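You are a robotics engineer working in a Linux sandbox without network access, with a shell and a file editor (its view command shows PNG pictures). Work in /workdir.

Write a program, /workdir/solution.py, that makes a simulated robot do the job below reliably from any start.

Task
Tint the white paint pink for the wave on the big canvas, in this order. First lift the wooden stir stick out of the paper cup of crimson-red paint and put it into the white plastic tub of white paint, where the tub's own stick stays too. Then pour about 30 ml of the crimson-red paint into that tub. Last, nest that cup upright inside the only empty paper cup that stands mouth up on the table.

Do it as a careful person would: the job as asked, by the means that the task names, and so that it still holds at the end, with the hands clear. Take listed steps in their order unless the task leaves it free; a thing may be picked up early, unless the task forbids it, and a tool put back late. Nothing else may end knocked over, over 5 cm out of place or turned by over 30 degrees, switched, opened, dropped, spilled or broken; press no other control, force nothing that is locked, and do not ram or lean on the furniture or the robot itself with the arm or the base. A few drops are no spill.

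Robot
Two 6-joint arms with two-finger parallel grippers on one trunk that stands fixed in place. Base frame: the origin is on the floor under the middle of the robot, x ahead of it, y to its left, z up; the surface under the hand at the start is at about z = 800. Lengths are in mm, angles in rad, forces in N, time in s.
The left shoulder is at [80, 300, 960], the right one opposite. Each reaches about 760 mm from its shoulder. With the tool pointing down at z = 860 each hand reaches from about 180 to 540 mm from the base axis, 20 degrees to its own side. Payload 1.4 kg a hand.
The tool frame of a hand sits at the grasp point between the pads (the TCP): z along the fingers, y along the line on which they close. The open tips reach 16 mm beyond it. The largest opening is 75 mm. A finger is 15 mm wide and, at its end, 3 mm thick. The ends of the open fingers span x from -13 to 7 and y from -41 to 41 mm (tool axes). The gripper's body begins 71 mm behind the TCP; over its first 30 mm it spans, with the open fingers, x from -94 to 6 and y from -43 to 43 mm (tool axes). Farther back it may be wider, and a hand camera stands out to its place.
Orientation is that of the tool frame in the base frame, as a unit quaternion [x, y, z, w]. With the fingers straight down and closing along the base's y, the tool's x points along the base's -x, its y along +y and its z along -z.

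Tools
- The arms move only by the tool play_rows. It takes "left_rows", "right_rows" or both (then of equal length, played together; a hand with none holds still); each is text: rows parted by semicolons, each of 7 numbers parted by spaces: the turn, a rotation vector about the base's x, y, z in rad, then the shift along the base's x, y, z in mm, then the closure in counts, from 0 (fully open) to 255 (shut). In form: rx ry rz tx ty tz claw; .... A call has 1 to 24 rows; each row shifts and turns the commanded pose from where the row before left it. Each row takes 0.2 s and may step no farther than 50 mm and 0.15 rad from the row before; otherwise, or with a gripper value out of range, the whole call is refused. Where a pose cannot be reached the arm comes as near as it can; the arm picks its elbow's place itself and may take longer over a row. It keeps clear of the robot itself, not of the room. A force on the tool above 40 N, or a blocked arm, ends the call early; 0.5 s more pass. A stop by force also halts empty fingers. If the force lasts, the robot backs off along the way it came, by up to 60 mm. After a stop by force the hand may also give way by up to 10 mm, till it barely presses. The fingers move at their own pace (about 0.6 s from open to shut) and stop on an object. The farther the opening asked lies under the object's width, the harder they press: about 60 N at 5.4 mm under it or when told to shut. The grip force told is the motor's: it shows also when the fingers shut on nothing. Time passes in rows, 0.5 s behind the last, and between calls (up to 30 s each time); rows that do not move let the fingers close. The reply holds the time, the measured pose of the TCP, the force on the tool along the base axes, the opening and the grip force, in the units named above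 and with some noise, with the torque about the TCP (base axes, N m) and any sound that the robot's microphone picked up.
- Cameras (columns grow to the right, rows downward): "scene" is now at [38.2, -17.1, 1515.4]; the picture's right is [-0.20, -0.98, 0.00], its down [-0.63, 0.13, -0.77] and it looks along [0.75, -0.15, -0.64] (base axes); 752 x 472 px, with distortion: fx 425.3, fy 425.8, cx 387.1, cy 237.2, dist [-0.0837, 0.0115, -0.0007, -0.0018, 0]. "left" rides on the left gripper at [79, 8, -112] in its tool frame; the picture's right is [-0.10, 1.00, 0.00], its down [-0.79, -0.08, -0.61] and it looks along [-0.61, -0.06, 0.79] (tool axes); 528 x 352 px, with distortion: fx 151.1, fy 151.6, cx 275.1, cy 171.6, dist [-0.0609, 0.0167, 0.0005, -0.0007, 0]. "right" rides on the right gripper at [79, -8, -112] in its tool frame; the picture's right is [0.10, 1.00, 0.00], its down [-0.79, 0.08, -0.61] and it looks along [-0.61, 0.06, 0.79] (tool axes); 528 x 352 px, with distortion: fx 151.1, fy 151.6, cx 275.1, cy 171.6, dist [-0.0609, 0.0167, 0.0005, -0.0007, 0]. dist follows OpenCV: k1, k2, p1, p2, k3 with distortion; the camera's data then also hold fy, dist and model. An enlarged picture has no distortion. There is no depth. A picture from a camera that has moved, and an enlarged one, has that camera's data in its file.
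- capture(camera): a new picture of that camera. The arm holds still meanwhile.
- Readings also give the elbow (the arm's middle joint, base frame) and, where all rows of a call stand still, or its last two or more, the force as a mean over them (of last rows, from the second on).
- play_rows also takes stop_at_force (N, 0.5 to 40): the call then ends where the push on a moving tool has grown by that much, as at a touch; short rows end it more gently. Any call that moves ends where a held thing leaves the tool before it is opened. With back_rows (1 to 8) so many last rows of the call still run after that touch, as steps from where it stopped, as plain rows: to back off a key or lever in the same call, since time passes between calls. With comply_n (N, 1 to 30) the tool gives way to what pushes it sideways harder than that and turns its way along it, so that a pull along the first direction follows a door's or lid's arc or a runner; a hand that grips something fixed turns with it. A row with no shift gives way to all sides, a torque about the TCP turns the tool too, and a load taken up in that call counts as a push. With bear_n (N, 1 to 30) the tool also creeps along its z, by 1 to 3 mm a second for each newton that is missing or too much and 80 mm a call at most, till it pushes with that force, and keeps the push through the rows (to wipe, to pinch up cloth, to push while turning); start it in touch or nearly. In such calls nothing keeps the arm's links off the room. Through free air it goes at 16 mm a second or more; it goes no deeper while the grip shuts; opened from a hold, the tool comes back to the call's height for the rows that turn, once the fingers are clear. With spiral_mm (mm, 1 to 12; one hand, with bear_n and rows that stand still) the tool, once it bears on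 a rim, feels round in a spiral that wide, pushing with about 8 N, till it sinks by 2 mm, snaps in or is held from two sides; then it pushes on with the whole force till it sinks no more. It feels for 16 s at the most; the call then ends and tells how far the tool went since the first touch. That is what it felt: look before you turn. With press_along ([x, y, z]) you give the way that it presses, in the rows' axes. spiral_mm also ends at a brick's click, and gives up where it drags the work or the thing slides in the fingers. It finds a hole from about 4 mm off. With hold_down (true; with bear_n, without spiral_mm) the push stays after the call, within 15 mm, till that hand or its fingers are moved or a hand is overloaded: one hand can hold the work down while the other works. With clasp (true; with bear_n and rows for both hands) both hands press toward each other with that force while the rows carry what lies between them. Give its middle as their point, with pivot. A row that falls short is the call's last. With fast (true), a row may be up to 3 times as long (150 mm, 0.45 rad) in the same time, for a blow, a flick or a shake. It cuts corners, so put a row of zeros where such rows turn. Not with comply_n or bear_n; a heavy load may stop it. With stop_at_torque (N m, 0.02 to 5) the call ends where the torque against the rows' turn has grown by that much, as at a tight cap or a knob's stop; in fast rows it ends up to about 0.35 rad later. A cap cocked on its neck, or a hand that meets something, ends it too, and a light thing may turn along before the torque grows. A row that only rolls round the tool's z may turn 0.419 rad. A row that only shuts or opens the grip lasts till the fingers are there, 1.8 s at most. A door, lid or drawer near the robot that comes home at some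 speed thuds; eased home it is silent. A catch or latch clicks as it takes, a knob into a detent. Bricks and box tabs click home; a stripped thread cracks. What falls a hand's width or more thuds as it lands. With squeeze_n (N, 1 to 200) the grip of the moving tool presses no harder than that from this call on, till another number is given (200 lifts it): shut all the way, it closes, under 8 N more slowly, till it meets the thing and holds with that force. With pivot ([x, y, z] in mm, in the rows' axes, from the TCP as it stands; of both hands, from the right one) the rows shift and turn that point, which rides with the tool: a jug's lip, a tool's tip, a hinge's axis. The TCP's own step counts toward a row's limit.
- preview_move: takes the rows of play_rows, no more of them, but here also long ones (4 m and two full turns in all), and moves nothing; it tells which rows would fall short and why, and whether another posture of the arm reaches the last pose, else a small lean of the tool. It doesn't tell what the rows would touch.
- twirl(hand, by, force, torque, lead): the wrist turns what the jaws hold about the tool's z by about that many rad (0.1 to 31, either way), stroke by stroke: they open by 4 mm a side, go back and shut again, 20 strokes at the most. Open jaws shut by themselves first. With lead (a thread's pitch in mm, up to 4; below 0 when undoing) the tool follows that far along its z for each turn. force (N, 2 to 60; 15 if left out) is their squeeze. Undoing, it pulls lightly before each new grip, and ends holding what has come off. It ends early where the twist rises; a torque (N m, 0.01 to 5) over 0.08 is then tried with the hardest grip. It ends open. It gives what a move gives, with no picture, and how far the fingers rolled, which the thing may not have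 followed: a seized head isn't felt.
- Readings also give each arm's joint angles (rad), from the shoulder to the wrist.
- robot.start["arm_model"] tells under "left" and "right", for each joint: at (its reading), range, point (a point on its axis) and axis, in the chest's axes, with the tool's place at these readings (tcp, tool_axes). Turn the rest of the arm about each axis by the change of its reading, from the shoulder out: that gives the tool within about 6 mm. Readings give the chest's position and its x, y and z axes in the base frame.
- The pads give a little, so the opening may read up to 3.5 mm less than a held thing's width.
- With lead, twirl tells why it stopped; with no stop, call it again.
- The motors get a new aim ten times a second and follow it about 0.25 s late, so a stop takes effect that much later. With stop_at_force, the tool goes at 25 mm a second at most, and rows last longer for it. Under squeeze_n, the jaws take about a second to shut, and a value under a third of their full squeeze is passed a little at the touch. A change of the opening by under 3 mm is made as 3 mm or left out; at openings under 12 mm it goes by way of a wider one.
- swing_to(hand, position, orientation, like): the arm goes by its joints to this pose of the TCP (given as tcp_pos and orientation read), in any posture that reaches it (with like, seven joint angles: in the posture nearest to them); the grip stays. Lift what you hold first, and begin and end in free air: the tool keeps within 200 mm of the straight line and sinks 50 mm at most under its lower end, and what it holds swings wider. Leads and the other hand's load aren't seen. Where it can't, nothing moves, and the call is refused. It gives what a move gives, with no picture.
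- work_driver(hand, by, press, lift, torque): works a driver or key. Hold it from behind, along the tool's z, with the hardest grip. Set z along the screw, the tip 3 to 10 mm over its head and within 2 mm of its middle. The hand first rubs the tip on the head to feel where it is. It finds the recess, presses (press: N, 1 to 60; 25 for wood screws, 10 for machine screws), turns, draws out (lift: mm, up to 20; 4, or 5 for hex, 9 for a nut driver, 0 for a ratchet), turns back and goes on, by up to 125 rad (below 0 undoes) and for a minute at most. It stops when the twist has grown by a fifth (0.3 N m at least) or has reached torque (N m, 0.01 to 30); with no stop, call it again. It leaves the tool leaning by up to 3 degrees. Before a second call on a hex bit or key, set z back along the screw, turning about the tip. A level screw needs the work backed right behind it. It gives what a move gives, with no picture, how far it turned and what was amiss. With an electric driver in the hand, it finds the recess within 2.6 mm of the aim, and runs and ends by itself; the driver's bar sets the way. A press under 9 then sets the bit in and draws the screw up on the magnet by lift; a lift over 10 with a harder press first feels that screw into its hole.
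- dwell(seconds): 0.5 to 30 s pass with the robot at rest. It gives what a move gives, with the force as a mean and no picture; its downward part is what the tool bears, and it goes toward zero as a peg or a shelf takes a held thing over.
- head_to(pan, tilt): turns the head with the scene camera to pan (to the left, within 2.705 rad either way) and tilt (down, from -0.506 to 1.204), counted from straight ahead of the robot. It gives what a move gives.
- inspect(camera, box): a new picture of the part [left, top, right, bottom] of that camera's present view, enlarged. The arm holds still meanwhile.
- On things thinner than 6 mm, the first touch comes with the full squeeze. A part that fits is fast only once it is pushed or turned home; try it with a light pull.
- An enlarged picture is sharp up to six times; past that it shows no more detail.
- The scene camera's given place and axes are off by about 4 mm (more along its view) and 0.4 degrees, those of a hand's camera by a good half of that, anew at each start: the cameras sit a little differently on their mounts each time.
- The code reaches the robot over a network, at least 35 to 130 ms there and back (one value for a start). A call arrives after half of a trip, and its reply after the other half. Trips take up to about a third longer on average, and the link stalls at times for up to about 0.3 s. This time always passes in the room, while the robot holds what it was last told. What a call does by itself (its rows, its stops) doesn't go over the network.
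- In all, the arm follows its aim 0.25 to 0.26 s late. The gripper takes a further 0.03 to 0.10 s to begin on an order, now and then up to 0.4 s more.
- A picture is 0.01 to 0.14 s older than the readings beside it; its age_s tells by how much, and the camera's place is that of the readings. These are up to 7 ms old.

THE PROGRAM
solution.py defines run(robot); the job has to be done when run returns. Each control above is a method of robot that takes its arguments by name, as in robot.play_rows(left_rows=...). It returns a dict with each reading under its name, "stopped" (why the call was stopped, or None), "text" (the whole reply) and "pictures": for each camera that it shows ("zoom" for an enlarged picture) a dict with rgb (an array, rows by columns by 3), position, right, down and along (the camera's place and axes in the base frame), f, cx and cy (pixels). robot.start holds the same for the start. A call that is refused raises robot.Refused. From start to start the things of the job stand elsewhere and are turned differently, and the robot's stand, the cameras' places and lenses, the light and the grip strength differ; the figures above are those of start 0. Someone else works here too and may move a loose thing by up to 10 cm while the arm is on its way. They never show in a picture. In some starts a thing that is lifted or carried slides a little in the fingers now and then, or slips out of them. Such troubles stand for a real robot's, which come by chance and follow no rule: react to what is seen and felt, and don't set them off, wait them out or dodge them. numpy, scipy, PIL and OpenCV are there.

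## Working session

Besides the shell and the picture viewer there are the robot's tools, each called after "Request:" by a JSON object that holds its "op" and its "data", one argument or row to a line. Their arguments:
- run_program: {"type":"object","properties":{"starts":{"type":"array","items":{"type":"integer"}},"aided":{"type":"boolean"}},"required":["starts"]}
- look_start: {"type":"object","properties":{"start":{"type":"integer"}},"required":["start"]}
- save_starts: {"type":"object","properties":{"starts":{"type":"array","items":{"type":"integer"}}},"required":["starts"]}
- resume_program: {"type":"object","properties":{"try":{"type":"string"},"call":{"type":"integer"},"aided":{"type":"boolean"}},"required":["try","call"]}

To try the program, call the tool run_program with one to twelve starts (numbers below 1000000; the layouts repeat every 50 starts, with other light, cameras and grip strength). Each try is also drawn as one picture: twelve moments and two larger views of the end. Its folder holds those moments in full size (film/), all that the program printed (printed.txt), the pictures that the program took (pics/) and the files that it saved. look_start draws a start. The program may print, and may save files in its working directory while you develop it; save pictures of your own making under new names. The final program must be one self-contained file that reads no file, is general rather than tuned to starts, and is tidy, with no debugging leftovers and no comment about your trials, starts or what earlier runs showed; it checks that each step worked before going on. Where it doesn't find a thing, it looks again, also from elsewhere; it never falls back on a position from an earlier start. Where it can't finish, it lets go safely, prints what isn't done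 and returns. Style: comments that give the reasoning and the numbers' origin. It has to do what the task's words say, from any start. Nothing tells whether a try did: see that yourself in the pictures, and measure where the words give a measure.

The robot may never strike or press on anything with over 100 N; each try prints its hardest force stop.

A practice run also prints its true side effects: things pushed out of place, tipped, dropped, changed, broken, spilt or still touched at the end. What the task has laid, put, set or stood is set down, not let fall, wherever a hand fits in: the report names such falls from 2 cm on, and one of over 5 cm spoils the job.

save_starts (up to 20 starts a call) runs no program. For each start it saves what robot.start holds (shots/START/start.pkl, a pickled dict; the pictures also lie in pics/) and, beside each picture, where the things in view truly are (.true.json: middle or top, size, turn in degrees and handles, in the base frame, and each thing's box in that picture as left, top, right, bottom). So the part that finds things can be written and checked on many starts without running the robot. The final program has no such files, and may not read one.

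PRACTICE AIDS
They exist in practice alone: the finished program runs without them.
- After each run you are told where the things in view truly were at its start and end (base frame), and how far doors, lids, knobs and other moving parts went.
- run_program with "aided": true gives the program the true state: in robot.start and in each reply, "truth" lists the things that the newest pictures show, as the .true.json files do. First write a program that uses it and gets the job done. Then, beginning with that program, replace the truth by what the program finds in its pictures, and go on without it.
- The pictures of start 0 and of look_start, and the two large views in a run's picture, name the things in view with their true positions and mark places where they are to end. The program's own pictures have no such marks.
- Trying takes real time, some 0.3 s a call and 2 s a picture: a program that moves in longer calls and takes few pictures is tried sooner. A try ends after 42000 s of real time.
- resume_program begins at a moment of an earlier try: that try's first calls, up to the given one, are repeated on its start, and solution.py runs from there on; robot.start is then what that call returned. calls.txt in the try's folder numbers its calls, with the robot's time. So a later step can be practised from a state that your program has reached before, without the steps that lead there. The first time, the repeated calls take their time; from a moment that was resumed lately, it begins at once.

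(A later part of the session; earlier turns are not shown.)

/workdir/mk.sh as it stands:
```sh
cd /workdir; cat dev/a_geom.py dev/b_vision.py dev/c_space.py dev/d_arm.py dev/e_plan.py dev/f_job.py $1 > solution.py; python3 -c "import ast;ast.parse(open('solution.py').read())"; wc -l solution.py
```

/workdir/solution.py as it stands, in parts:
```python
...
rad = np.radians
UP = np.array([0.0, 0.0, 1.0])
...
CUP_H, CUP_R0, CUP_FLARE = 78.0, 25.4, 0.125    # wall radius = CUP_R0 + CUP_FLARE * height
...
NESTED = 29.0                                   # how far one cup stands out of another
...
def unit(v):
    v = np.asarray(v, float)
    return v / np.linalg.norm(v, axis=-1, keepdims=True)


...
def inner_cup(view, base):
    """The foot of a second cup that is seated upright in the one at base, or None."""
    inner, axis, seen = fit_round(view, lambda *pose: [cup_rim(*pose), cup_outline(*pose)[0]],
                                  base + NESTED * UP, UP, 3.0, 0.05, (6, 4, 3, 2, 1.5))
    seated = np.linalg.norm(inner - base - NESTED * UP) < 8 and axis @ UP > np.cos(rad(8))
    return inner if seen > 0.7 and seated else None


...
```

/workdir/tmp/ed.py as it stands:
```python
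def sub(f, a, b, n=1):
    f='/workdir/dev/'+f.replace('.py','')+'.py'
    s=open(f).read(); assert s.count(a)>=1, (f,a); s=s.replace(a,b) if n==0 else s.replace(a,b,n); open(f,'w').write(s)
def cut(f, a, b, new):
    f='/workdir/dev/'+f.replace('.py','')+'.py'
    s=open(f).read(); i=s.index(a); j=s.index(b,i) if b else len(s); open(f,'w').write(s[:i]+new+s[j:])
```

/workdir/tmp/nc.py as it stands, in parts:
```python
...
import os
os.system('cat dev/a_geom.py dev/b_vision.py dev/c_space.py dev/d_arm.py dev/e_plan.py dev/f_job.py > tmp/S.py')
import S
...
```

```bash
cd /workdir/tmp; python3 - <<'E'
from ed import *
sub('b_vision','''    seated = np.linalg.norm(inner - base - NESTED * UP) < 8 and axis @ UP > np.cos(rad(8))
    return inner if seen > 0.7 and seated else None''','''    # Along the line of sight the two fits may differ by a centimetre; only across it do they tell.
    off = np.cross(inner - base - NESTED * UP, unit(base + CUP_H * UP - view["position"]))
    return inner if seen > 0.7 and np.linalg.norm(off) < 7 and axis @ UP > np.cos(rad(8)) else None''')
E
cd ..; export OMP_NUM_THREADS=1 OPENBLAS_NUM_THREADS=1; python3 tmp/nc.py | grep -v "^    base"; cp -r dev dev_bak9; sh mk.sh; awk 'length>120{print FILENAME": "FNR": "length}' solution.py; python3 -m pyflakes solution.py 2>&1 | head; grep -n -i -E "debug|trial|start [0-9]|open\(|print\(" solution.py | grep -v "arm.open\|def open"; cp solution.py sol_v68_clean.py
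```

```text
067_start716175 185 [('nested red', [661.0, 76.0])]
067_start716175 192 []
067_start716175 199 [('nested red', [662.0, 77.0])]
067_start716175 207 [('nested red', [660.0, 77.0])]
067_start25 185 [('nested red', [659.0, 76.0])]
067_start218770 258 [('nested red', [790.0, 108.0])]
067_start29 218 [('nested red', [761.0, 85.0])]
1788 solution.py
python3.13: No module named pyflakes
1474:                print("Setback:", trouble)
1784:        print("Not done:", "; ".join(what for _, what in steps))
1786:        print("Not done as asked: about %.0f ml were poured." % job.poured)
1788:        print("Done: about %.0f ml poured." % job.poured)
```

Request:
{"op": "run_program", "data": {
  "starts": [31211,327541,109202,624400,317951,110686,484681,866769,512266,510518,176362,639078]
}}

```text
start 31211: the program ran to its end; ended at 208 s after 173 calls; force stops 0; side effects: none; picture: runs/068_start31211/film.png
truly, at the start (base frame, mm): magenta stir stick middle [675.0, -62.0, 867.0], turned 148.0 degrees; white paint tub middle [510.0, -135.0, 854.0], turned 90.0 degrees; magenta paint cup middle [693.0, -73.0, 839.0], turned 90.0 degrees; empty paper cup middle [706.0, 74.0, 839.0], turned -164.0 degrees; white stir stick middle [507.0, -126.0, 861.0], turned 109.0 degrees; upturned paper cup middle [654.0, -178.0, 839.0], turned -50.0 degrees; airbrush middle [522.0, 42.0, 808.0], turned 179.0 degrees; airbrush trigger middle [512.0, 15.0, 811.0], slid to -0.0 (shut 0.0, open 3.0)
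truly, at the end (base frame, mm): magenta stir stick middle [496.0, -131.0, 863.0], turned 111.0 degrees; white paint tub middle [510.0, -135.0, 854.0], turned 90.0 degrees; magenta paint cup middle [707.0, 71.0, 869.0], turned 134.0 degrees; empty paper cup middle [707.0, 71.0, 839.0], turned -167.0 degrees; white stir stick middle [510.0, -125.0, 861.0], turned 111.0 degrees
truly, parts that move: airbrush trigger slides from 0 (shut) to 3 (open) mm: -0 at the start, -0 to -0 on the way, -0 at the end
Done: about 31 ml poured.

start 327541: the program ran to its end; ended at 194 s after 162 calls; force stops 0; side effects: none; picture: runs/068_start327541/film.png
truly, at the start (base frame, mm): magenta stir stick middle [675.0, -62.0, 867.0], turned 148.0 degrees; white paint tub middle [510.0, -135.0, 854.0], turned 90.0 degrees; magenta paint cup middle [693.0, -73.0, 839.0], turned 90.0 degrees; empty paper cup middle [724.0, 105.0, 839.0], turned 61.0 degrees; white stir stick middle [507.0, -126.0, 861.0], turned 109.0 degrees; upturned paper cup middle [654.0, -178.0, 839.0], turned -50.0 degrees; airbrush middle [522.0, 42.0, 808.0], turned 179.0 degrees; airbrush trigger middle [512.0, 15.0, 811.0], slid to -0.0 (shut 0.0, open 3.0)
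truly, at the end (base frame, mm): magenta stir stick middle [489.0, -127.0, 864.0], turned 102.0 degrees; white paint tub middle [510.0, -135.0, 854.0], turned 90.0 degrees; magenta paint cup middle [721.0, 108.0, 868.0], turned 101.0 degrees; empty paper cup middle [721.0, 108.0, 839.0], turned 55.0 degrees; white stir stick middle [508.0, -126.0, 862.0], turned 108.0 degrees
truly, parts that move: airbrush trigger slides from 0 (shut) to 3 (open) mm: -0 at the start, -0 to -0 on the way, -0 at the end
Done: about 32 ml poured.

start 109202: the program ran to its end; ended at 264 s after 197 calls; force stops 0; side effects: none; picture: runs/068_start109202/film.png
truly, at the start (base frame, mm): magenta stir stick middle [675.0, -112.0, 867.0], turned 148.0 degrees; white paint tub middle [510.0, -185.0, 854.0], turned 90.0 degrees; magenta paint cup middle [693.0, -123.0, 839.0], turned 90.0 degrees; empty paper cup middle [715.0, 88.0, 839.0], turned 10.0 degrees; white stir stick middle [507.0, -176.0, 861.0], turned 109.0 degrees; upturned paper cup middle [654.0, -228.0, 839.0], turned -50.0 degrees; airbrush trigger middle [512.0, -35.0, 811.0], slid to -0.0 (shut 0.0, open 3.0); airbrush middle [522.0, -8.0, 808.0], turned 179.0 degrees; blue stir stick middle [758.0, -68.0, 867.0], turned -173.0 degrees
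truly, at the end (base frame, mm): magenta stir stick middle [496.0, -179.0, 862.0], turned 111.0 degrees; white paint tub middle [510.0, -185.0, 854.0], turned 90.0 degrees; magenta paint cup middle [716.0, 90.0, 869.0], turned 142.0 degrees; empty paper cup middle [716.0, 90.0, 839.0], turned 12.0 degrees; white stir stick middle [509.0, -176.0, 862.0], turned 108.0 degrees; upturned paper cup middle [654.0, -228.0, 839.0], turned -50.0 degrees
truly, parts that move: airbrush trigger slides from 0 (shut) to 3 (open) mm: -0 at the start, -0 to -0 on the way, -0 at the end
Done: about 32 ml poured.

start 624400: the program ran to its end; ended at 264 s after 207 calls; force stops 0; side effects: none; picture: runs/068_start624400/film.png
truly, at the start (base frame, mm): magenta stir stick middle [675.0, -112.0, 867.0], turned 148.0 degrees; white paint tub middle [510.0, -185.0, 854.0], turned 90.0 degrees; magenta paint cup middle [693.0, -123.0, 839.0], turned 90.0 degrees; empty paper cup middle [768.0, 27.0, 839.0], turned 87.0 degrees; white stir stick middle [507.0, -176.0, 861.0], turned 109.0 degrees; upturned paper cup middle [654.0, -228.0, 839.0], turned -50.0 degrees; airbrush trigger middle [512.0, -35.0, 811.0], slid to -0.0 (shut 0.0, open 3.0); airbrush middle [522.0, -8.0, 808.0], turned 179.0 degrees; blue stir stick middle [758.0, -68.0, 867.0], turned -173.0 degrees
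truly, at the end (base frame, mm): magenta stir stick middle [496.0, -181.0, 863.0], turned 111.0 degrees; white paint tub middle [510.0, -185.0, 854.0], turned 90.0 degrees; magenta paint cup middle [767.0, 29.0, 868.0], turned 143.0 degrees; empty paper cup middle [767.0, 29.0, 839.0], turned 90.0 degrees; white stir stick middle [510.0, -175.0, 861.0], turned 111.0 degrees; upturned paper cup middle [654.0, -228.0, 839.0], turned -50.0 degrees
truly, parts that move: airbrush trigger slides from 0 (shut) to 3 (open) mm: -0 at the start, -0 to -0 on the way, -0 at the end
Done: about 33 ml poured.

start 317951: the program ran to its end; ended at 215 s after 170 calls; force stops 0; side effects: none; picture: runs/068_start317951/film.png
truly, at the start (base frame, mm): magenta stir stick middle [675.0, -62.0, 867.0], turned 148.0 degrees; white paint tub middle [510.0, -135.0, 854.0], turned 90.0 degrees; magenta paint cup middle [693.0, -73.0, 839.0], turned 90.0 degrees; empty paper cup middle [753.0, 132.0, 839.0], turned -169.0 degrees; white stir stick middle [507.0, -126.0, 861.0], turned 109.0 degrees; upturned paper cup middle [654.0, -178.0, 839.0], turned -50.0 degrees; airbrush middle [522.0, 42.0, 808.0], turned 179.0 degrees; airbrush trigger middle [512.0, 15.0, 811.0], slid to -0.0 (shut 0.0, open 3.0)
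truly, at the end (base frame, mm): magenta stir stick middle [496.0, -131.0, 863.0], turned 111.0 degrees; white paint tub middle [510.0, -135.0, 854.0], turned 90.0 degrees; magenta paint cup middle [752.0, 136.0, 869.0], turned 102.0 degrees; empty paper cup middle [752.0, 136.0, 839.0], turned -173.0 degrees; white stir stick middle [510.0, -125.0, 861.0], turned 111.0 degrees
truly, parts that move: airbrush trigger slides from 0 (shut) to 3 (open) mm: -0 at the start, -0 to -0 on the way, -0 at the end
Done: about 33 ml poured.

start 110686: the program ran to its end; ended at 197 s after 167 calls; force stops 0; side effects: none; picture: runs/068_start110686/film.png
truly, at the start (base frame, mm): magenta stir stick middle [625.0, -62.0, 867.0], turned 148.0 degrees; white paint tub middle [460.0, -135.0, 854.0], turned 90.0 degrees; magenta paint cup middle [643.0, -73.0, 839.0], turned 90.0 degrees; empty paper cup middle [691.0, 99.0, 839.0], turned -177.0 degrees; white stir stick middle [457.0, -126.0, 861.0], turned 109.0 degrees; upturned paper cup middle [604.0, -178.0, 839.0], turned -50.0 degrees; airbrush middle [472.0, 42.0, 808.0], turned 179.0 degrees; airbrush trigger middle [462.0, 15.0, 811.0], slid to -0.0 (shut 0.0, open 3.0); blue stir stick middle [708.0, -18.0, 867.0], turned -173.0 degrees; large wet canvas middle [800.0, -450.0, 893.0], turned 90.0 degrees; blue paint cup middle [729.0, -16.0, 839.0], turned 90.0 degrees
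truly, at the end (base frame, mm): magenta stir stick middle [445.0, -131.0, 863.0], turned 111.0 degrees; white paint tub middle [460.0, -135.0, 854.0], turned 90.0 degrees; magenta paint cup middle [691.0, 99.0, 868.0], turned 85.0 degrees; empty paper cup middle [691.0, 99.0, 839.0], turned -177.0 degrees; white stir stick middle [460.0, -126.0, 861.0], turned 111.0 degrees; upturned paper cup middle [604.0, -178.0, 839.0], turned -50.0 degrees
truly, parts that move: airbrush trigger slides from 0 (shut) to 3 (open) mm: -0 at the start, -0 to -0 on the way, -0 at the end
Done: about 30 ml poured.

start 484681: the program ran to its end; ended at 203 s after 169 calls; force stops 0; side effects: none; picture: runs/068_start484681/film.png
truly, at the start (base frame, mm): magenta stir stick middle [625.0, -12.0, 867.0], turned 148.0 degrees; white paint tub middle [460.0, -85.0, 854.0], turned 90.0 degrees; magenta paint cup middle [643.0, -23.0, 839.0], turned 90.0 degrees; empty paper cup middle [628.0, 113.0, 839.0], turned -91.0 degrees; white stir stick middle [457.0, -76.0, 861.0], turned 109.0 degrees; airbrush middle [472.0, 92.0, 808.0], turned 179.0 degrees; airbrush trigger middle [462.0, 65.0, 811.0], slid to -0.0 (shut 0.0, open 3.0); upturned paper cup middle [604.0, -128.0, 839.0], turned -50.0 degrees; blue stir stick middle [708.0, 32.0, 867.0], turned -173.0 degrees; large wet canvas middle [800.0, -400.0, 893.0], turned 90.0 degrees; upturned paper cup middle [604.0, -672.0, 839.0], turned -50.0 degrees; blue paint cup middle [729.0, 34.0, 839.0], turned 90.0 degrees
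truly, at the end (base frame, mm): magenta stir stick middle [439.0, -77.0, 864.0], turned 103.0 degrees; white paint tub middle [460.0, -85.0, 854.0], turned 90.0 degrees; magenta paint cup middle [628.0, 112.0, 868.0], turned 69.0 degrees; empty paper cup middle [628.0, 112.0, 839.0], turned -90.0 degrees; white stir stick middle [458.0, -76.0, 862.0], turned 108.0 degrees; upturned paper cup middle [604.0, -672.0, 839.0], turned -50.0 degrees; airbrush middle [472.0, 92.0, 808.0], turned 179.0 degrees; airbrush trigger middle [462.0, 65.0, 811.0], slid to -0.0 (shut 0.0, open 3.0)
truly, parts that move: airbrush trigger slides from 0 (shut) to 3 (open) mm: -0 at the start, -0 to -0 on the way, -0 at the end
Done: about 31 ml poured.

start 866769: the program ran to its end; ended at 307 s after 218 calls; force stops 0; side effects: none; picture: runs/068_start866769/film.png
truly, at the start (base frame, mm): magenta stir stick middle [675.0, -62.0, 867.0], turned 148.0 degrees; white paint tub middle [510.0, -135.0, 854.0], turned 90.0 degrees; magenta paint cup middle [693.0, -73.0, 839.0], turned 90.0 degrees; empty paper cup middle [686.0, 134.0, 839.0], turned -30.0 degrees; white stir stick middle [507.0, -126.0, 861.0], turned 109.0 degrees; upturned paper cup middle [654.0, -178.0, 839.0], turned -50.0 degrees; airbrush middle [522.0, 42.0, 808.0], turned 179.0 degrees; airbrush trigger middle [512.0, 15.0, 811.0], slid to -0.0 (shut 0.0, open 3.0)
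truly, at the end (base frame, mm): magenta stir stick middle [496.0, -131.0, 863.0], turned 111.0 degrees; white paint tub middle [510.0, -135.0, 854.0], turned 90.0 degrees; magenta paint cup middle [708.0, 130.0, 868.0], turned 97.0 degrees; empty paper cup middle [708.0, 131.0, 839.0], turned -32.0 degrees; white stir stick middle [510.0, -125.0, 861.0], turned 111.0 degrees
truly, parts that move: airbrush trigger slides from 0 (shut) to 3 (open) mm: -0 at the start, -0 to -0 on the way, -0 at the end
Done: about 34 ml poured.

start 512266: the program ran to its end; ended at 194 s after 165 calls; force stops 0; side effects: none; picture: runs/068_start512266/film.png
truly, at the start (base frame, mm): magenta stir stick middle [625.0, -62.0, 867.0], turned 148.0 degrees; white paint tub middle [460.0, -135.0, 854.0], turned 90.0 degrees; magenta paint cup middle [643.0, -73.0, 839.0], turned 90.0 degrees; empty paper cup middle [643.0, 109.0, 839.0], turned -114.0 degrees; white stir stick middle [457.0, -126.0, 861.0], turned 109.0 degrees; upturned paper cup middle [604.0, -178.0, 839.0], turned -50.0 degrees; airbrush middle [472.0, 42.0, 808.0], turned 179.0 degrees; airbrush trigger middle [462.0, 15.0, 811.0], slid to -0.0 (shut 0.0, open 3.0); blue stir stick middle [708.0, -18.0, 867.0], turned -173.0 degrees; large wet canvas middle [800.0, -450.0, 893.0], turned 90.0 degrees; blue paint cup middle [729.0, -16.0, 839.0], turned 90.0 degrees
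truly, at the end (base frame, mm): magenta stir stick middle [470.0, -119.0, 863.0], turned 111.0 degrees; white paint tub middle [460.0, -135.0, 854.0], turned 90.0 degrees; magenta paint cup middle [643.0, 110.0, 868.0], turned 96.0 degrees; empty paper cup middle [643.0, 110.0, 839.0], turned -115.0 degrees; white stir stick middle [457.0, -127.0, 862.0], turned 110.0 degrees; upturned paper cup middle [604.0, -178.0, 839.0], turned -50.0 degrees
truly, parts that move: airbrush trigger slides from 0 (shut) to 3 (open) mm: -0 at the start, -0 to -0 on the way, -0 at the end
Done: about 31 ml poured.

start 510518: the program ran to its end; ended at 190 s after 163 calls; force stops 0; side effects: none; picture: runs/068_start510518/film.png
truly, at the start (base frame, mm): magenta stir stick middle [575.0, -62.0, 867.0], turned 148.0 degrees; white paint tub middle [410.0, -135.0, 854.0], turned 90.0 degrees; magenta paint cup middle [593.0, -73.0, 839.0], turned 90.0 degrees; empty paper cup middle [674.0, 94.0, 839.0], turned 152.0 degrees; white stir stick middle [407.0, -126.0, 861.0], turned 109.0 degrees; upturned paper cup middle [554.0, -178.0, 839.0], turned -50.0 degrees; airbrush middle [422.0, 42.0, 808.0], turned 179.0 degrees; airbrush trigger middle [412.0, 15.0, 811.0], slid to -0.0 (shut 0.0, open 3.0); large wet canvas middle [750.0, -450.0, 893.0], turned 90.0 degrees; blue stir stick middle [658.0, -18.0, 867.0], turned -173.0 degrees; blue paint cup middle [679.0, -16.0, 839.0], turned 90.0 degrees; upturned paper cup middle [554.0, -722.0, 839.0], turned -50.0 degrees
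truly, at the end (base frame, mm): magenta stir stick middle [389.0, -127.0, 864.0], turned 103.0 degrees; white paint tub middle [410.0, -135.0, 854.0], turned 90.0 degrees; magenta paint cup middle [675.0, 95.0, 868.0], turned 80.0 degrees; empty paper cup middle [675.0, 95.0, 839.0], turned 152.0 degrees; white stir stick middle [408.0, -126.0, 862.0], turned 108.0 degrees; upturned paper cup middle [554.0, -178.0, 839.0], turned -50.0 degrees; upturned paper cup middle [554.0, -722.0, 839.0], turned -50.0 degrees
truly, parts that move: airbrush trigger slides from 0 (shut) to 3 (open) mm: -0 at the start, -0 to -0 on the way, -0 at the end
Done: about 32 ml poured.

start 176362: the program ran to its end; ended at 191 s after 165 calls; force stops 0; side effects: none; picture: runs/068_start176362/film.png
truly, at the start (base frame, mm): magenta stir stick middle [575.0, -62.0, 867.0], turned 148.0 degrees; white paint tub middle [410.0, -135.0, 854.0], turned 90.0 degrees; magenta paint cup middle [593.0, -73.0, 839.0], turned 90.0 degrees; empty paper cup middle [723.0, 106.0, 839.0], turned -162.0 degrees; white stir stick middle [407.0, -126.0, 861.0], turned 109.0 degrees; upturned paper cup middle [554.0, -178.0, 839.0], turned -50.0 degrees; airbrush middle [422.0, 42.0, 808.0], turned 179.0 degrees; airbrush trigger middle [412.0, 15.0, 811.0], slid to -0.0 (shut 0.0, open 3.0); large wet canvas middle [750.0, -450.0, 893.0], turned 90.0 degrees; blue stir stick middle [658.0, -18.0, 867.0], turned -173.0 degrees; blue paint cup middle [679.0, -16.0, 839.0], turned 90.0 degrees
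truly, at the end (base frame, mm): magenta stir stick middle [394.0, -130.0, 863.0], turned 108.0 degrees; white paint tub middle [410.0, -135.0, 854.0], turned 90.0 degrees; magenta paint cup middle [723.0, 105.0, 868.0], turned 75.0 degrees; empty paper cup middle [723.0, 105.0, 839.0], turned -162.0 degrees; white stir stick middle [408.0, -126.0, 861.0], turned 108.0 degrees; upturned paper cup middle [554.0, -178.0, 839.0], turned -50.0 degrees; upturned paper cup middle [554.0, -722.0, 839.0], turned -50.0 degrees
truly, parts that move: airbrush trigger slides from 0 (shut) to 3 (open) mm: -0 at the start, -0 to -0 on the way, -0 at the end
Done: about 31 ml poured.

start 639078: the program ran to its end; ended at 189 s after 174 calls; force stops 0; side effects: none; picture: runs/068_start639078/film.png
truly, at the start (base frame, mm): magenta stir stick middle [625.0, -12.0, 867.0], turned 148.0 degrees; white paint tub middle [460.0, -85.0, 854.0], turned 90.0 degrees; magenta paint cup middle [643.0, -23.0, 839.0], turned 90.0 degrees; empty paper cup middle [709.0, 141.0, 839.0], turned 4.0 degrees; white stir stick middle [457.0, -76.0, 861.0], turned 109.0 degrees; airbrush middle [472.0, 92.0, 808.0], turned 179.0 degrees; airbrush trigger middle [462.0, 65.0, 811.0], slid to -0.0 (shut 0.0, open 3.0); upturned paper cup middle [604.0, -128.0, 839.0], turned -50.0 degrees; blue stir stick middle [708.0, 32.0, 867.0], turned -173.0 degrees; large wet canvas middle [800.0, -400.0, 893.0], turned 90.0 degrees; upturned paper cup middle [604.0, -672.0, 839.0], turned -50.0 degrees; blue paint cup middle [729.0, 34.0, 839.0], turned 90.0 degrees
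truly, at the end (base frame, mm): magenta stir stick middle [469.0, -65.0, 865.0], turned 130.0 degrees; white paint tub middle [460.0, -85.0, 854.0], turned 90.0 degrees; magenta paint cup middle [709.0, 142.0, 868.0], turned 88.0 degrees; empty paper cup middle [709.0, 142.0, 839.0], turned 5.0 degrees; white stir stick middle [456.0, -77.0, 862.0], turned 109.0 degrees; upturned paper cup middle [604.0, -672.0, 839.0], turned -50.0 degrees; airbrush middle [472.0, 92.0, 808.0], turned 179.0 degrees; airbrush trigger middle [462.0, 65.0, 811.0], slid to -0.0 (shut 0.0, open 3.0)
truly, parts that move: airbrush trigger slides from 0 (shut) to 3 (open) mm: -0 at the start, -0 to -0 on the way, -0 at the end
Done: about 35 ml poured.
```

```bash
cd /workdir; cmp solution.py sol_v68_clean.py && echo same; wc -l solution.py; ls runs | tail -15; ls runs/068_start866769 | head
```

```text
same
1788 solution.py
067_start25
067_start29
067_start716175
068_start109202
068_start110686
068_start176362
068_start31211
068_start317951
068_start327541
068_start484681
068_start510518
068_start512266
068_start624400
068_start639078
068_start866769
calls.txt
film
film.png
pics
printed.txt
solution.py
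```

View /workdir/runs/068_start866769/film.png

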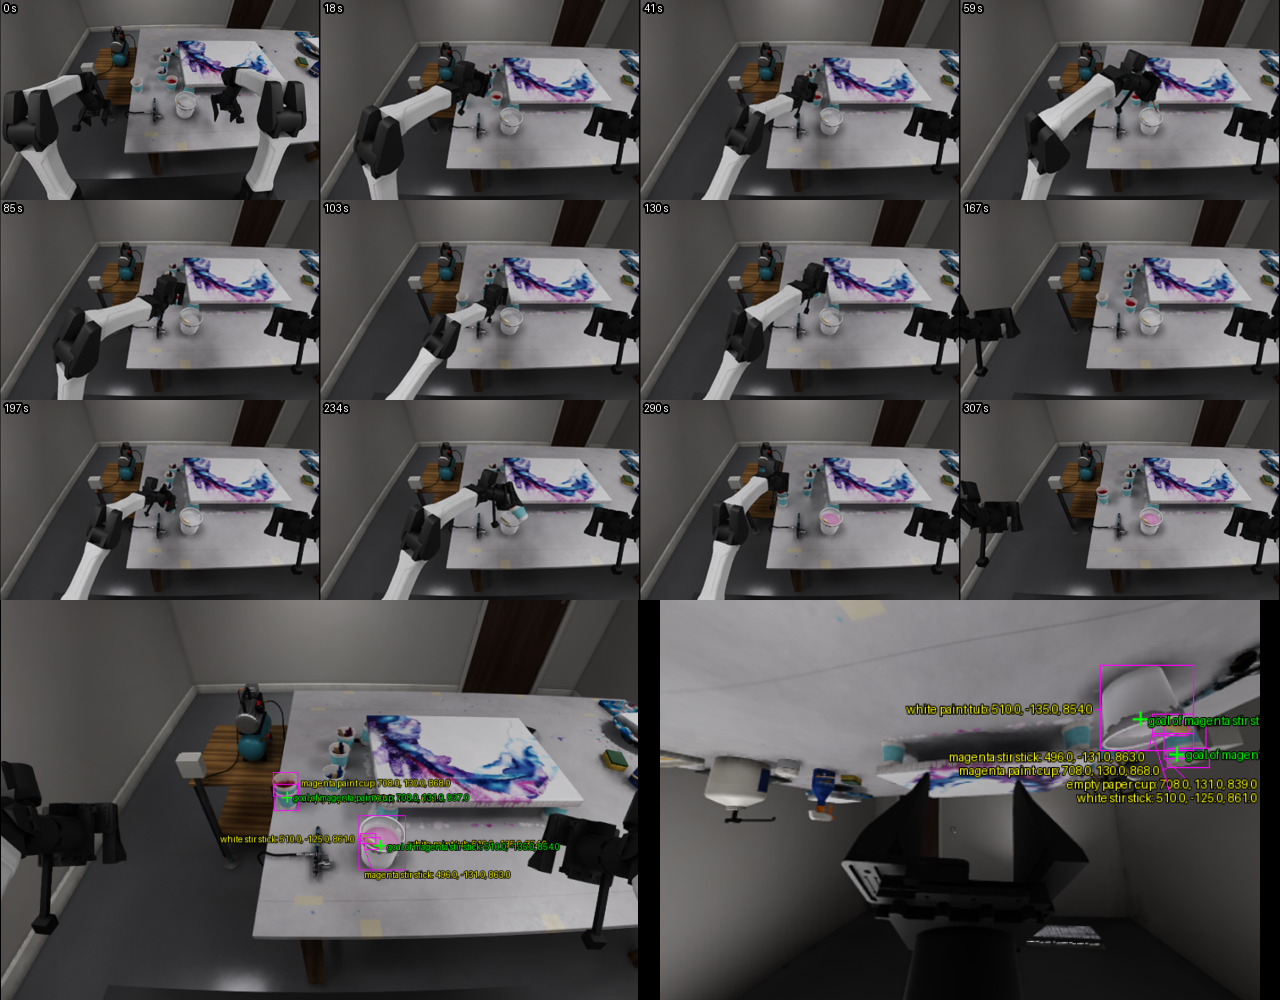

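View /workdir/runs/068_start639078/film.png

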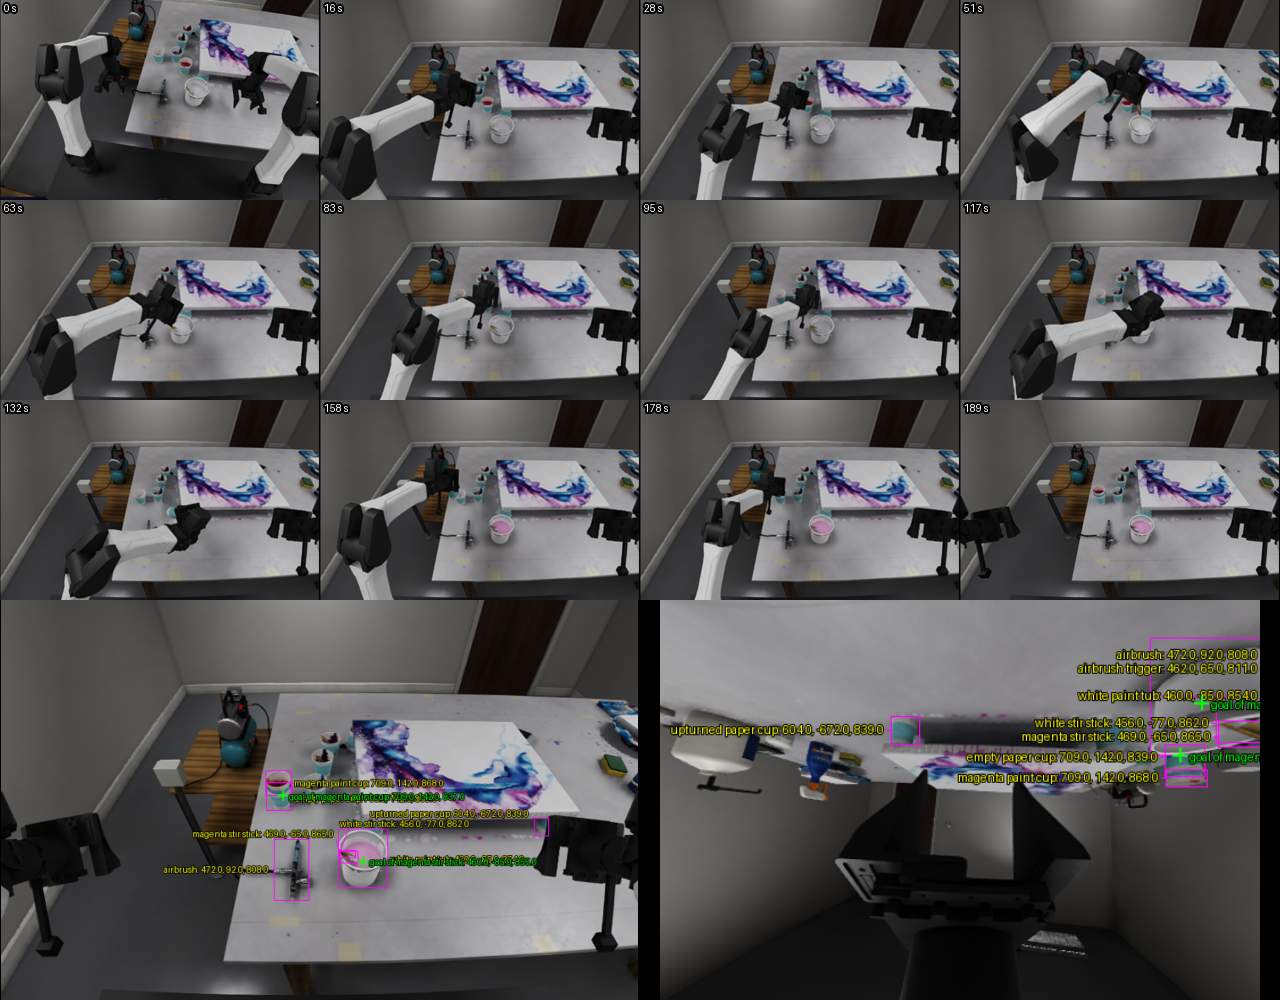

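```bash
cd /workdir; for d in runs/068_*; do echo "== $d"; cat $d/printed.txt | head -20; done
```

```text
== runs/068_start109202
Done: about 32 ml poured.
== runs/068_start110686
Done: about 30 ml poured.
== runs/068_start176362
Done: about 31 ml poured.
== runs/068_start31211
Done: about 31 ml poured.
== runs/068_start317951
Done: about 33 ml poured.
== runs/068_start327541
Done: about 32 ml poured.
== runs/068_start484681
Done: about 31 ml poured.
== runs/068_start510518
Done: about 32 ml poured.
== runs/068_start512266
Done: about 31 ml poured.
== runs/068_start624400
Done: about 33 ml poured.
== runs/068_start639078
Done: about 35 ml poured.
== runs/068_start866769
Done: about 34 ml poured.
```

Request:
{"op": "run_program", "data": {
  "starts": [320143,795692,730923,555154,711233,392259,534074,724246,642717,137277,873521,80288],
  "aided": false
}}

```text
start 320143: the program ran to its end; ended at 186 s after 161 calls; force stops 0; side effects: none; picture: runs/069_start320143/film.png
truly, at the start (base frame, mm): magenta stir stick middle [625.0, -12.0, 867.0], turned 148.0 degrees; white paint tub middle [460.0, -85.0, 854.0], turned 90.0 degrees; magenta paint cup middle [643.0, -23.0, 839.0], turned 90.0 degrees; empty paper cup middle [651.0, 138.0, 839.0], turned 19.0 degrees; white stir stick middle [457.0, -76.0, 861.0], turned 109.0 degrees; airbrush middle [472.0, 92.0, 808.0], turned 179.0 degrees; airbrush trigger middle [462.0, 65.0, 811.0], slid to -0.0 (shut 0.0, open 3.0); upturned paper cup middle [604.0, -128.0, 839.0], turned -50.0 degrees; blue stir stick middle [708.0, 32.0, 867.0], turned -173.0 degrees; large wet canvas middle [800.0, -400.0, 893.0], turned 90.0 degrees; upturned paper cup middle [604.0, -672.0,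 839.0], turned -50.0 degrees; blue paint cup middle [729.0, 34.0, 839.0], turned 90.0 degrees
truly, at the end (base frame, mm): magenta stir stick middle [442.0, -78.0, 863.0], turned 107.0 degrees; white paint tub middle [460.0, -85.0, 854.0], turned 90.0 degrees; magenta paint cup middle [651.0, 138.0, 870.0], turned 87.0 degrees; empty paper cup middle [651.0, 138.0, 839.0], turned 19.0 degrees; white stir stick middle [458.0, -76.0, 862.0], turned 108.0 degrees; upturned paper cup middle [604.0, -672.0, 839.0], turned -50.0 degrees; airbrush middle [472.0, 92.0, 808.0], turned 179.0 degrees
truly, parts that move: airbrush trigger slides from 0 (shut) to 3 (open) mm: -0 at the start, -0 to -0 on the way, -0 at the end
Done: about 30 ml poured.

start 795692: the program ran to its end; ended at 214 s after 172 calls; force stops 0; side effects: none; picture: runs/069_start795692/film.png
truly, at the start (base frame, mm): magenta stir stick middle [675.0, -62.0, 867.0], turned 148.0 degrees; white paint tub middle [510.0, -135.0, 854.0], turned 90.0 degrees; magenta paint cup middle [693.0, -73.0, 839.0], turned 90.0 degrees; empty paper cup middle [786.0, 99.0, 839.0], turned 6.0 degrees; white stir stick middle [507.0, -126.0, 861.0], turned 109.0 degrees; upturned paper cup middle [654.0, -178.0, 839.0], turned -50.0 degrees; airbrush middle [522.0, 42.0, 808.0], turned 179.0 degrees; airbrush trigger middle [512.0, 15.0, 811.0], slid to -0.0 (shut 0.0, open 3.0)
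truly, at the end (base frame, mm): magenta stir stick middle [521.0, -114.0, 866.0], turned 124.0 degrees; white paint tub middle [510.0, -135.0, 854.0], turned 90.0 degrees; magenta paint cup middle [786.0, 97.0, 868.0], turned 83.0 degrees; empty paper cup middle [785.0, 97.0, 839.0], turned 1.0 degrees; white stir stick middle [507.0, -126.0, 861.0], turned 109.0 degrees
truly, parts that move: airbrush trigger slides from 0 (shut) to 3 (open) mm: -0 at the start, -0 to -0 on the way, -0 at the end
Done: about 31 ml poured.

start 730923: the program ran to its end; ended at 193 s after 168 calls; force stops 0; side effects: none; picture: runs/069_start730923/film.png
truly, at the start (base frame, mm): magenta stir stick middle [575.0, -62.0, 867.0], turned 148.0 degrees; white paint tub middle [410.0, -135.0, 854.0], turned 90.0 degrees; magenta paint cup middle [593.0, -73.0, 839.0], turned 90.0 degrees; empty paper cup middle [694.0, 92.0, 839.0], turned 9.0 degrees; white stir stick middle [407.0, -126.0, 861.0], turned 109.0 degrees; upturned paper cup middle [554.0, -178.0, 839.0], turned -50.0 degrees; airbrush middle [422.0, 42.0, 808.0], turned 179.0 degrees; airbrush trigger middle [412.0, 15.0, 811.0], slid to -0.0 (shut 0.0, open 3.0); large wet canvas middle [750.0, -450.0, 893.0], turned 90.0 degrees; blue stir stick middle [658.0, -18.0, 867.0], turned -173.0 degrees; blue paint cup middle [679.0, -16.0, 839.0], turned 90.0 degrees
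truly, at the end (base frame, mm): magenta stir stick middle [396.0, -131.0, 863.0], turned 111.0 degrees; white paint tub middle [410.0, -135.0, 854.0], turned 90.0 degrees; magenta paint cup middle [697.0, 92.0, 868.0], turned 88.0 degrees; empty paper cup middle [697.0, 92.0, 839.0], turned 9.0 degrees; white stir stick middle [410.0, -125.0, 861.0], turned 111.0 degrees; upturned paper cup middle [554.0, -178.0, 839.0], turned -50.0 degrees; upturned paper cup middle [554.0, -722.0, 839.0], turned -50.0 degrees
truly, parts that move: airbrush trigger slides from 0 (shut) to 3 (open) mm: -0 at the start, -0 to -0 on the way, -0 at the end
Done: about 37 ml poured.

start 555154: the program ran to its end; ended at 195 s after 170 calls; force stops 0; side effects: none; picture: runs/069_start555154/film.png
truly, at the start (base frame, mm): magenta stir stick middle [625.0, -62.0, 867.0], turned 148.0 degrees; white paint tub middle [460.0, -135.0, 854.0], turned 90.0 degrees; magenta paint cup middle [643.0, -73.0, 839.0], turned 90.0 degrees; empty paper cup middle [731.0, 101.0, 839.0], turned -25.0 degrees; white stir stick middle [457.0, -126.0, 861.0], turned 109.0 degrees; upturned paper cup middle [604.0, -178.0, 839.0], turned -50.0 degrees; airbrush middle [472.0, 42.0, 808.0], turned 179.0 degrees; airbrush trigger middle [462.0, 15.0, 811.0], slid to -0.0 (shut 0.0, open 3.0); blue stir stick middle [708.0, -18.0, 867.0], turned -173.0 degrees; large wet canvas middle [800.0, -450.0, 893.0], turned 90.0 degrees; blue paint cup middle [729.0, -16.0, 839.0], turned 90.0 degrees
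truly, at the end (base frame, mm): magenta stir stick middle [444.0, -130.0, 863.0], turned 110.0 degrees; white paint tub middle [460.0, -135.0, 854.0], turned 90.0 degrees; magenta paint cup middle [729.0, 103.0, 869.0], turned 93.0 degrees; empty paper cup middle [729.0, 103.0, 839.0], turned -29.0 degrees; white stir stick middle [459.0, -126.0, 861.0], turned 109.0 degrees; upturned paper cup middle [604.0, -178.0, 839.0], turned -50.0 degrees
truly, parts that move: airbrush trigger slides from 0 (shut) to 3 (open) mm: -0 at the start, -0 to -0 on the way, -0 at the end
Done: about 32 ml poured.

start 711233: the program ran to its end; ended at 226 s after 181 calls; force stops 0; side effects: none; picture: runs/069_start711233/film.png
truly, at the start (base frame, mm): magenta stir stick middle [725.0, -62.0, 867.0], turned 148.0 degrees; white paint tub middle [560.0, -135.0, 854.0], turned 90.0 degrees; magenta paint cup middle [743.0, -73.0, 839.0], turned 90.0 degrees; empty paper cup middle [737.0, 63.0, 839.0], turned 99.0 degrees; white stir stick middle [557.0, -126.0, 861.0], turned 109.0 degrees; airbrush middle [572.0, 42.0, 808.0], turned 179.0 degrees; upturned paper cup middle [704.0, -178.0, 839.0], turned -50.0 degrees
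truly, at the end (base frame, mm): magenta stir stick middle [569.0, -115.0, 865.0], turned 130.0 degrees; white paint tub middle [560.0, -135.0, 854.0], turned 90.0 degrees; magenta paint cup middle [738.0, 64.0, 868.0], turned 130.0 degrees; empty paper cup middle [738.0, 64.0, 839.0], turned 100.0 degrees; white stir stick middle [557.0, -126.0, 861.0], turned 109.0 degrees
truly, parts that move: airbrush trigger slides from 0 (shut) to 3 (open) mm: -0 at the start, -0 to -0 on the way, -0 at the end
Done: about 31 ml poured.

start 392259: the program ran to its end; ended at 223 s after 172 calls; force stops 0; side effects: none; picture: runs/069_start392259/film.png
truly, at the start (base frame, mm): magenta stir stick middle [675.0, -62.0, 867.0], turned 148.0 degrees; white paint tub middle [510.0, -135.0, 854.0], turned 90.0 degrees; magenta paint cup middle [693.0, -73.0, 839.0], turned 90.0 degrees; empty paper cup middle [617.0, 143.0, 839.0], turned -178.0 degrees; white stir stick middle [507.0, -126.0, 861.0], turned 109.0 degrees; upturned paper cup middle [654.0, -178.0, 839.0], turned -50.0 degrees; airbrush middle [522.0, 42.0, 808.0], turned 179.0 degrees; airbrush trigger middle [512.0, 15.0, 811.0], slid to -0.0 (shut 0.0, open 3.0)
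truly, at the end (base frame, mm): magenta stir stick middle [496.0, -131.0, 863.0], turned 111.0 degrees; white paint tub middle [510.0, -135.0, 854.0], turned 90.0 degrees; magenta paint cup middle [620.0, 144.0, 868.0], turned 127.0 degrees; empty paper cup middle [620.0, 144.0, 839.0], turned -176.0 degrees; white stir stick middle [510.0, -125.0, 861.0], turned 111.0 degrees
truly, parts that move: airbrush trigger slides from 0 (shut) to 3 (open) mm: -0 at the start, -0 to -0 on the way, -0 at the end
Done: about 31 ml poured.

start 534074: the program ran to its end; ended at 206 s after 172 calls; force stops 0; side effects: none; picture: runs/069_start534074/film.png
truly, at the start (base frame, mm): magenta stir stick middle [675.0, -62.0, 867.0], turned 148.0 degrees; white paint tub middle [510.0, -135.0, 854.0], turned 90.0 degrees; magenta paint cup middle [693.0, -73.0, 839.0], turned 90.0 degrees; empty paper cup middle [725.0, 94.0, 839.0], turned -93.0 degrees; white stir stick middle [507.0, -126.0, 861.0], turned 109.0 degrees; upturned paper cup middle [654.0, -178.0, 839.0], turned -50.0 degrees; airbrush middle [522.0, 42.0, 808.0], turned 179.0 degrees; airbrush trigger middle [512.0, 15.0, 811.0], slid to -0.0 (shut 0.0, open 3.0)
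truly, at the end (base frame, mm): magenta stir stick middle [519.0, -115.0, 865.0], turned 130.0 degrees; white paint tub middle [510.0, -135.0, 854.0], turned 90.0 degrees; magenta paint cup middle [725.0, 94.0, 870.0], turned 98.0 degrees; empty paper cup middle [725.0, 94.0, 839.0], turned -94.0 degrees; white stir stick middle [506.0, -127.0, 862.0], turned 110.0 degrees
truly, parts that move: airbrush trigger slides from 0 (shut) to 3 (open) mm: -0 at the start, -0 to -0 on the way, -0 at the end
Done: about 30 ml poured.

start 724246: the program ran to its end; ended at 197 s after 168 calls; force stops 0; side effects: none; picture: runs/069_start724246/film.png
truly, at the start (base frame, mm): magenta stir stick middle [625.0, -112.0, 867.0], turned 148.0 degrees; white paint tub middle [460.0, -185.0, 854.0], turned 90.0 degrees; magenta paint cup middle [643.0, -123.0, 839.0], turned 90.0 degrees; empty paper cup middle [632.0, 29.0, 839.0], turned 54.0 degrees; white stir stick middle [457.0, -176.0, 861.0], turned 109.0 degrees; upturned paper cup middle [604.0, -228.0, 839.0], turned -50.0 degrees; airbrush trigger middle [462.0, -35.0, 811.0], slid to -0.0 (shut 0.0, open 3.0); airbrush middle [472.0, -8.0, 808.0], turned 179.0 degrees; blue stir stick middle [708.0, -68.0, 867.0], turned -173.0 degrees; blue paint cup middle [729.0, -66.0, 839.0], turned 90.0 degrees; large wet canvas middle [800.0, -500.0, 893.0], turned 90.0 degrees
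truly, at the end (base frame, mm): magenta stir stick middle [471.0, -169.0, 863.0], turned 111.0 degrees; white paint tub middle [460.0, -185.0, 854.0], turned 90.0 degrees; magenta paint cup middle [632.0, 30.0, 868.0], turned 134.0 degrees; empty paper cup middle [632.0, 30.0, 839.0], turned 54.0 degrees; white stir stick middle [457.0, -177.0, 861.0], turned 110.0 degrees; upturned paper cup middle [604.0, -228.0, 839.0], turned -50.0 degrees
truly, parts that move: airbrush trigger slides from 0 (shut) to 3 (open) mm: -0 at the start, -0 to -0 on the way, -0 at the end
Done: about 30 ml poured.

start 642717: the program ran to its end; ended at 207 s after 179 calls; force stops 0; side effects: none; picture: runs/069_start642717/film.png
truly, at the start (base frame, mm): magenta stir stick middle [575.0, -62.0, 867.0], turned 148.0 degrees; white paint tub middle [410.0, -135.0, 854.0], turned 90.0 degrees; magenta paint cup middle [593.0, -73.0, 839.0], turned 90.0 degrees; empty paper cup middle [653.0, 113.0, 839.0], turned 144.0 degrees; white stir stick middle [407.0, -126.0, 861.0], turned 109.0 degrees; upturned paper cup middle [554.0, -178.0, 839.0], turned -50.0 degrees; airbrush middle [422.0, 42.0, 808.0], turned 179.0 degrees; airbrush trigger middle [412.0, 15.0, 811.0], slid to -0.0 (shut 0.0, open 3.0); large wet canvas middle [750.0, -450.0, 893.0], turned 90.0 degrees; blue stir stick middle [658.0, -18.0, 867.0], turned -173.0 degrees; blue paint cup middle [679.0, -16.0, 839.0], turned 90.0 degrees
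truly, at the end (base frame, mm): magenta stir stick middle [389.0, -127.0, 864.0], turned 103.0 degrees; white paint tub middle [410.0, -135.0, 854.0], turned 90.0 degrees; magenta paint cup middle [652.0, 114.0, 869.0], turned 89.0 degrees; empty paper cup middle [652.0, 114.0, 839.0], turned 143.0 degrees; white stir stick middle [408.0, -126.0, 862.0], turned 108.0 degrees; upturned paper cup middle [554.0, -178.0, 839.0], turned -50.0 degrees; upturned paper cup middle [554.0, -722.0, 839.0], turned -50.0 degrees
truly, parts that move: airbrush trigger slides from 0 (shut) to 3 (open) mm: -0 at the start, -0 to -0 on the way, -0 at the end
Done: about 32 ml poured.

start 137277: the program ran to its end; ended at 199 s after 160 calls; force stops 0; side effects: none; picture: runs/069_start137277/film.png
truly, at the start (base frame, mm): magenta stir stick middle [625.0, -12.0, 867.0], turned 148.0 degrees; white paint tub middle [460.0, -85.0, 854.0], turned 90.0 degrees; magenta paint cup middle [643.0, -23.0, 839.0], turned 90.0 degrees; empty paper cup middle [663.0, 179.0, 839.0], turned -93.0 degrees; white stir stick middle [457.0, -76.0, 861.0], turned 109.0 degrees; airbrush middle [472.0, 92.0, 808.0], turned 179.0 degrees; airbrush trigger middle [462.0, 65.0, 811.0], slid to -0.0 (shut 0.0, open 3.0); upturned paper cup middle [604.0, -128.0, 839.0], turned -50.0 degrees; blue stir stick middle [708.0, 32.0, 867.0], turned -173.0 degrees; large wet canvas middle [800.0, -400.0, 893.0], turned 90.0 degrees; upturned paper cup middle [604.0, -672.0, 839.0], turned -50.0 degrees; blue paint cup middle [729.0, 34.0, 839.0], turned 90.0 degrees
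truly, at the end (base frame, mm): magenta stir stick middle [444.0, -80.0, 863.0], turned 109.0 degrees; white paint tub middle [460.0, -85.0, 854.0], turned 90.0 degrees; magenta paint cup middle [661.0, 179.0, 869.0], turned 117.0 degrees; empty paper cup middle [661.0, 179.0, 839.0], turned -94.0 degrees; white stir stick middle [458.0, -76.0, 861.0], turned 109.0 degrees; upturned paper cup middle [604.0, -672.0, 839.0], turned -50.0 degrees; airbrush middle [472.0, 92.0, 808.0], turned 179.0 degrees; airbrush trigger middle [462.0, 65.0, 811.0], slid to -0.0 (shut 0.0, open 3.0)
truly, parts that move: airbrush trigger slides from 0 (shut) to 3 (open) mm: -0 at the start, -0 to -0 on the way, -0 at the end
Done: about 31 ml poured.

start 873521: the program ran to its end; ended at 257 s after 203 calls; force stops 0; side effects: none; picture: runs/069_start873521/film.png
truly, at the start (base frame, mm): magenta stir stick middle [675.0, -62.0, 867.0], turned 148.0 degrees; white paint tub middle [510.0, -135.0, 854.0], turned 90.0 degrees; magenta paint cup middle [693.0, -73.0, 839.0], turned 90.0 degrees; empty paper cup middle [722.0, 93.0, 839.0], turned 143.0 degrees; white stir stick middle [507.0, -126.0, 861.0], turned 109.0 degrees; upturned paper cup middle [654.0, -178.0, 839.0], turned -50.0 degrees; airbrush middle [522.0, 42.0, 808.0], turned 179.0 degrees; airbrush trigger middle [512.0, 15.0, 811.0], slid to -0.0 (shut 0.0, open 3.0)
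truly, at the end (base frame, mm): magenta stir stick middle [520.0, -115.0, 866.0], turned 126.0 degrees; white paint tub middle [510.0, -135.0, 854.0], turned 90.0 degrees; magenta paint cup middle [728.0, 93.0, 868.0], turned 144.0 degrees; empty paper cup middle [728.0, 92.0, 839.0], turned 142.0 degrees; white stir stick middle [507.0, -127.0, 862.0], turned 109.0 degrees
truly, parts that move: airbrush trigger slides from 0 (shut) to 3 (open) mm: -0 at the start, -0 to -0 on the way, -0 at the end
Done: about 32 ml poured.

start 80288: the program ran to its end; ended at 209 s after 168 calls; force stops 0; side effects: none; picture: runs/069_start80288/film.png
truly, at the start (base frame, mm): magenta stir stick middle [675.0, -12.0, 867.0], turned 148.0 degrees; white paint tub middle [510.0, -85.0, 854.0], turned 90.0 degrees; magenta paint cup middle [693.0, -23.0, 839.0], turned 90.0 degrees; empty paper cup middle [811.0, 124.0, 839.0], turned 3.0 degrees; white stir stick middle [507.0, -76.0, 861.0], turned 109.0 degrees; airbrush middle [522.0, 92.0, 808.0], turned 179.0 degrees; airbrush trigger middle [512.0, 65.0, 811.0], slid to -0.0 (shut 0.0, open 3.0); upturned paper cup middle [654.0, -128.0, 839.0], turned -50.0 degrees
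truly, at the end (base frame, mm): magenta stir stick middle [519.0, -65.0, 866.0], turned 130.0 degrees; white paint tub middle [510.0, -85.0, 854.0], turned 90.0 degrees; magenta paint cup middle [813.0, 121.0, 870.0], turned 87.0 degrees; empty paper cup middle [813.0, 121.0, 839.0], turned 0.0 degrees; white stir stick middle [507.0, -76.0, 861.0], turned 109.0 degrees
truly, parts that move: airbrush trigger slides from 0 (shut) to 3 (open) mm: -0 at the start, -0 to -0 on the way, -0 at the end
Done: about 27 ml poured.
```

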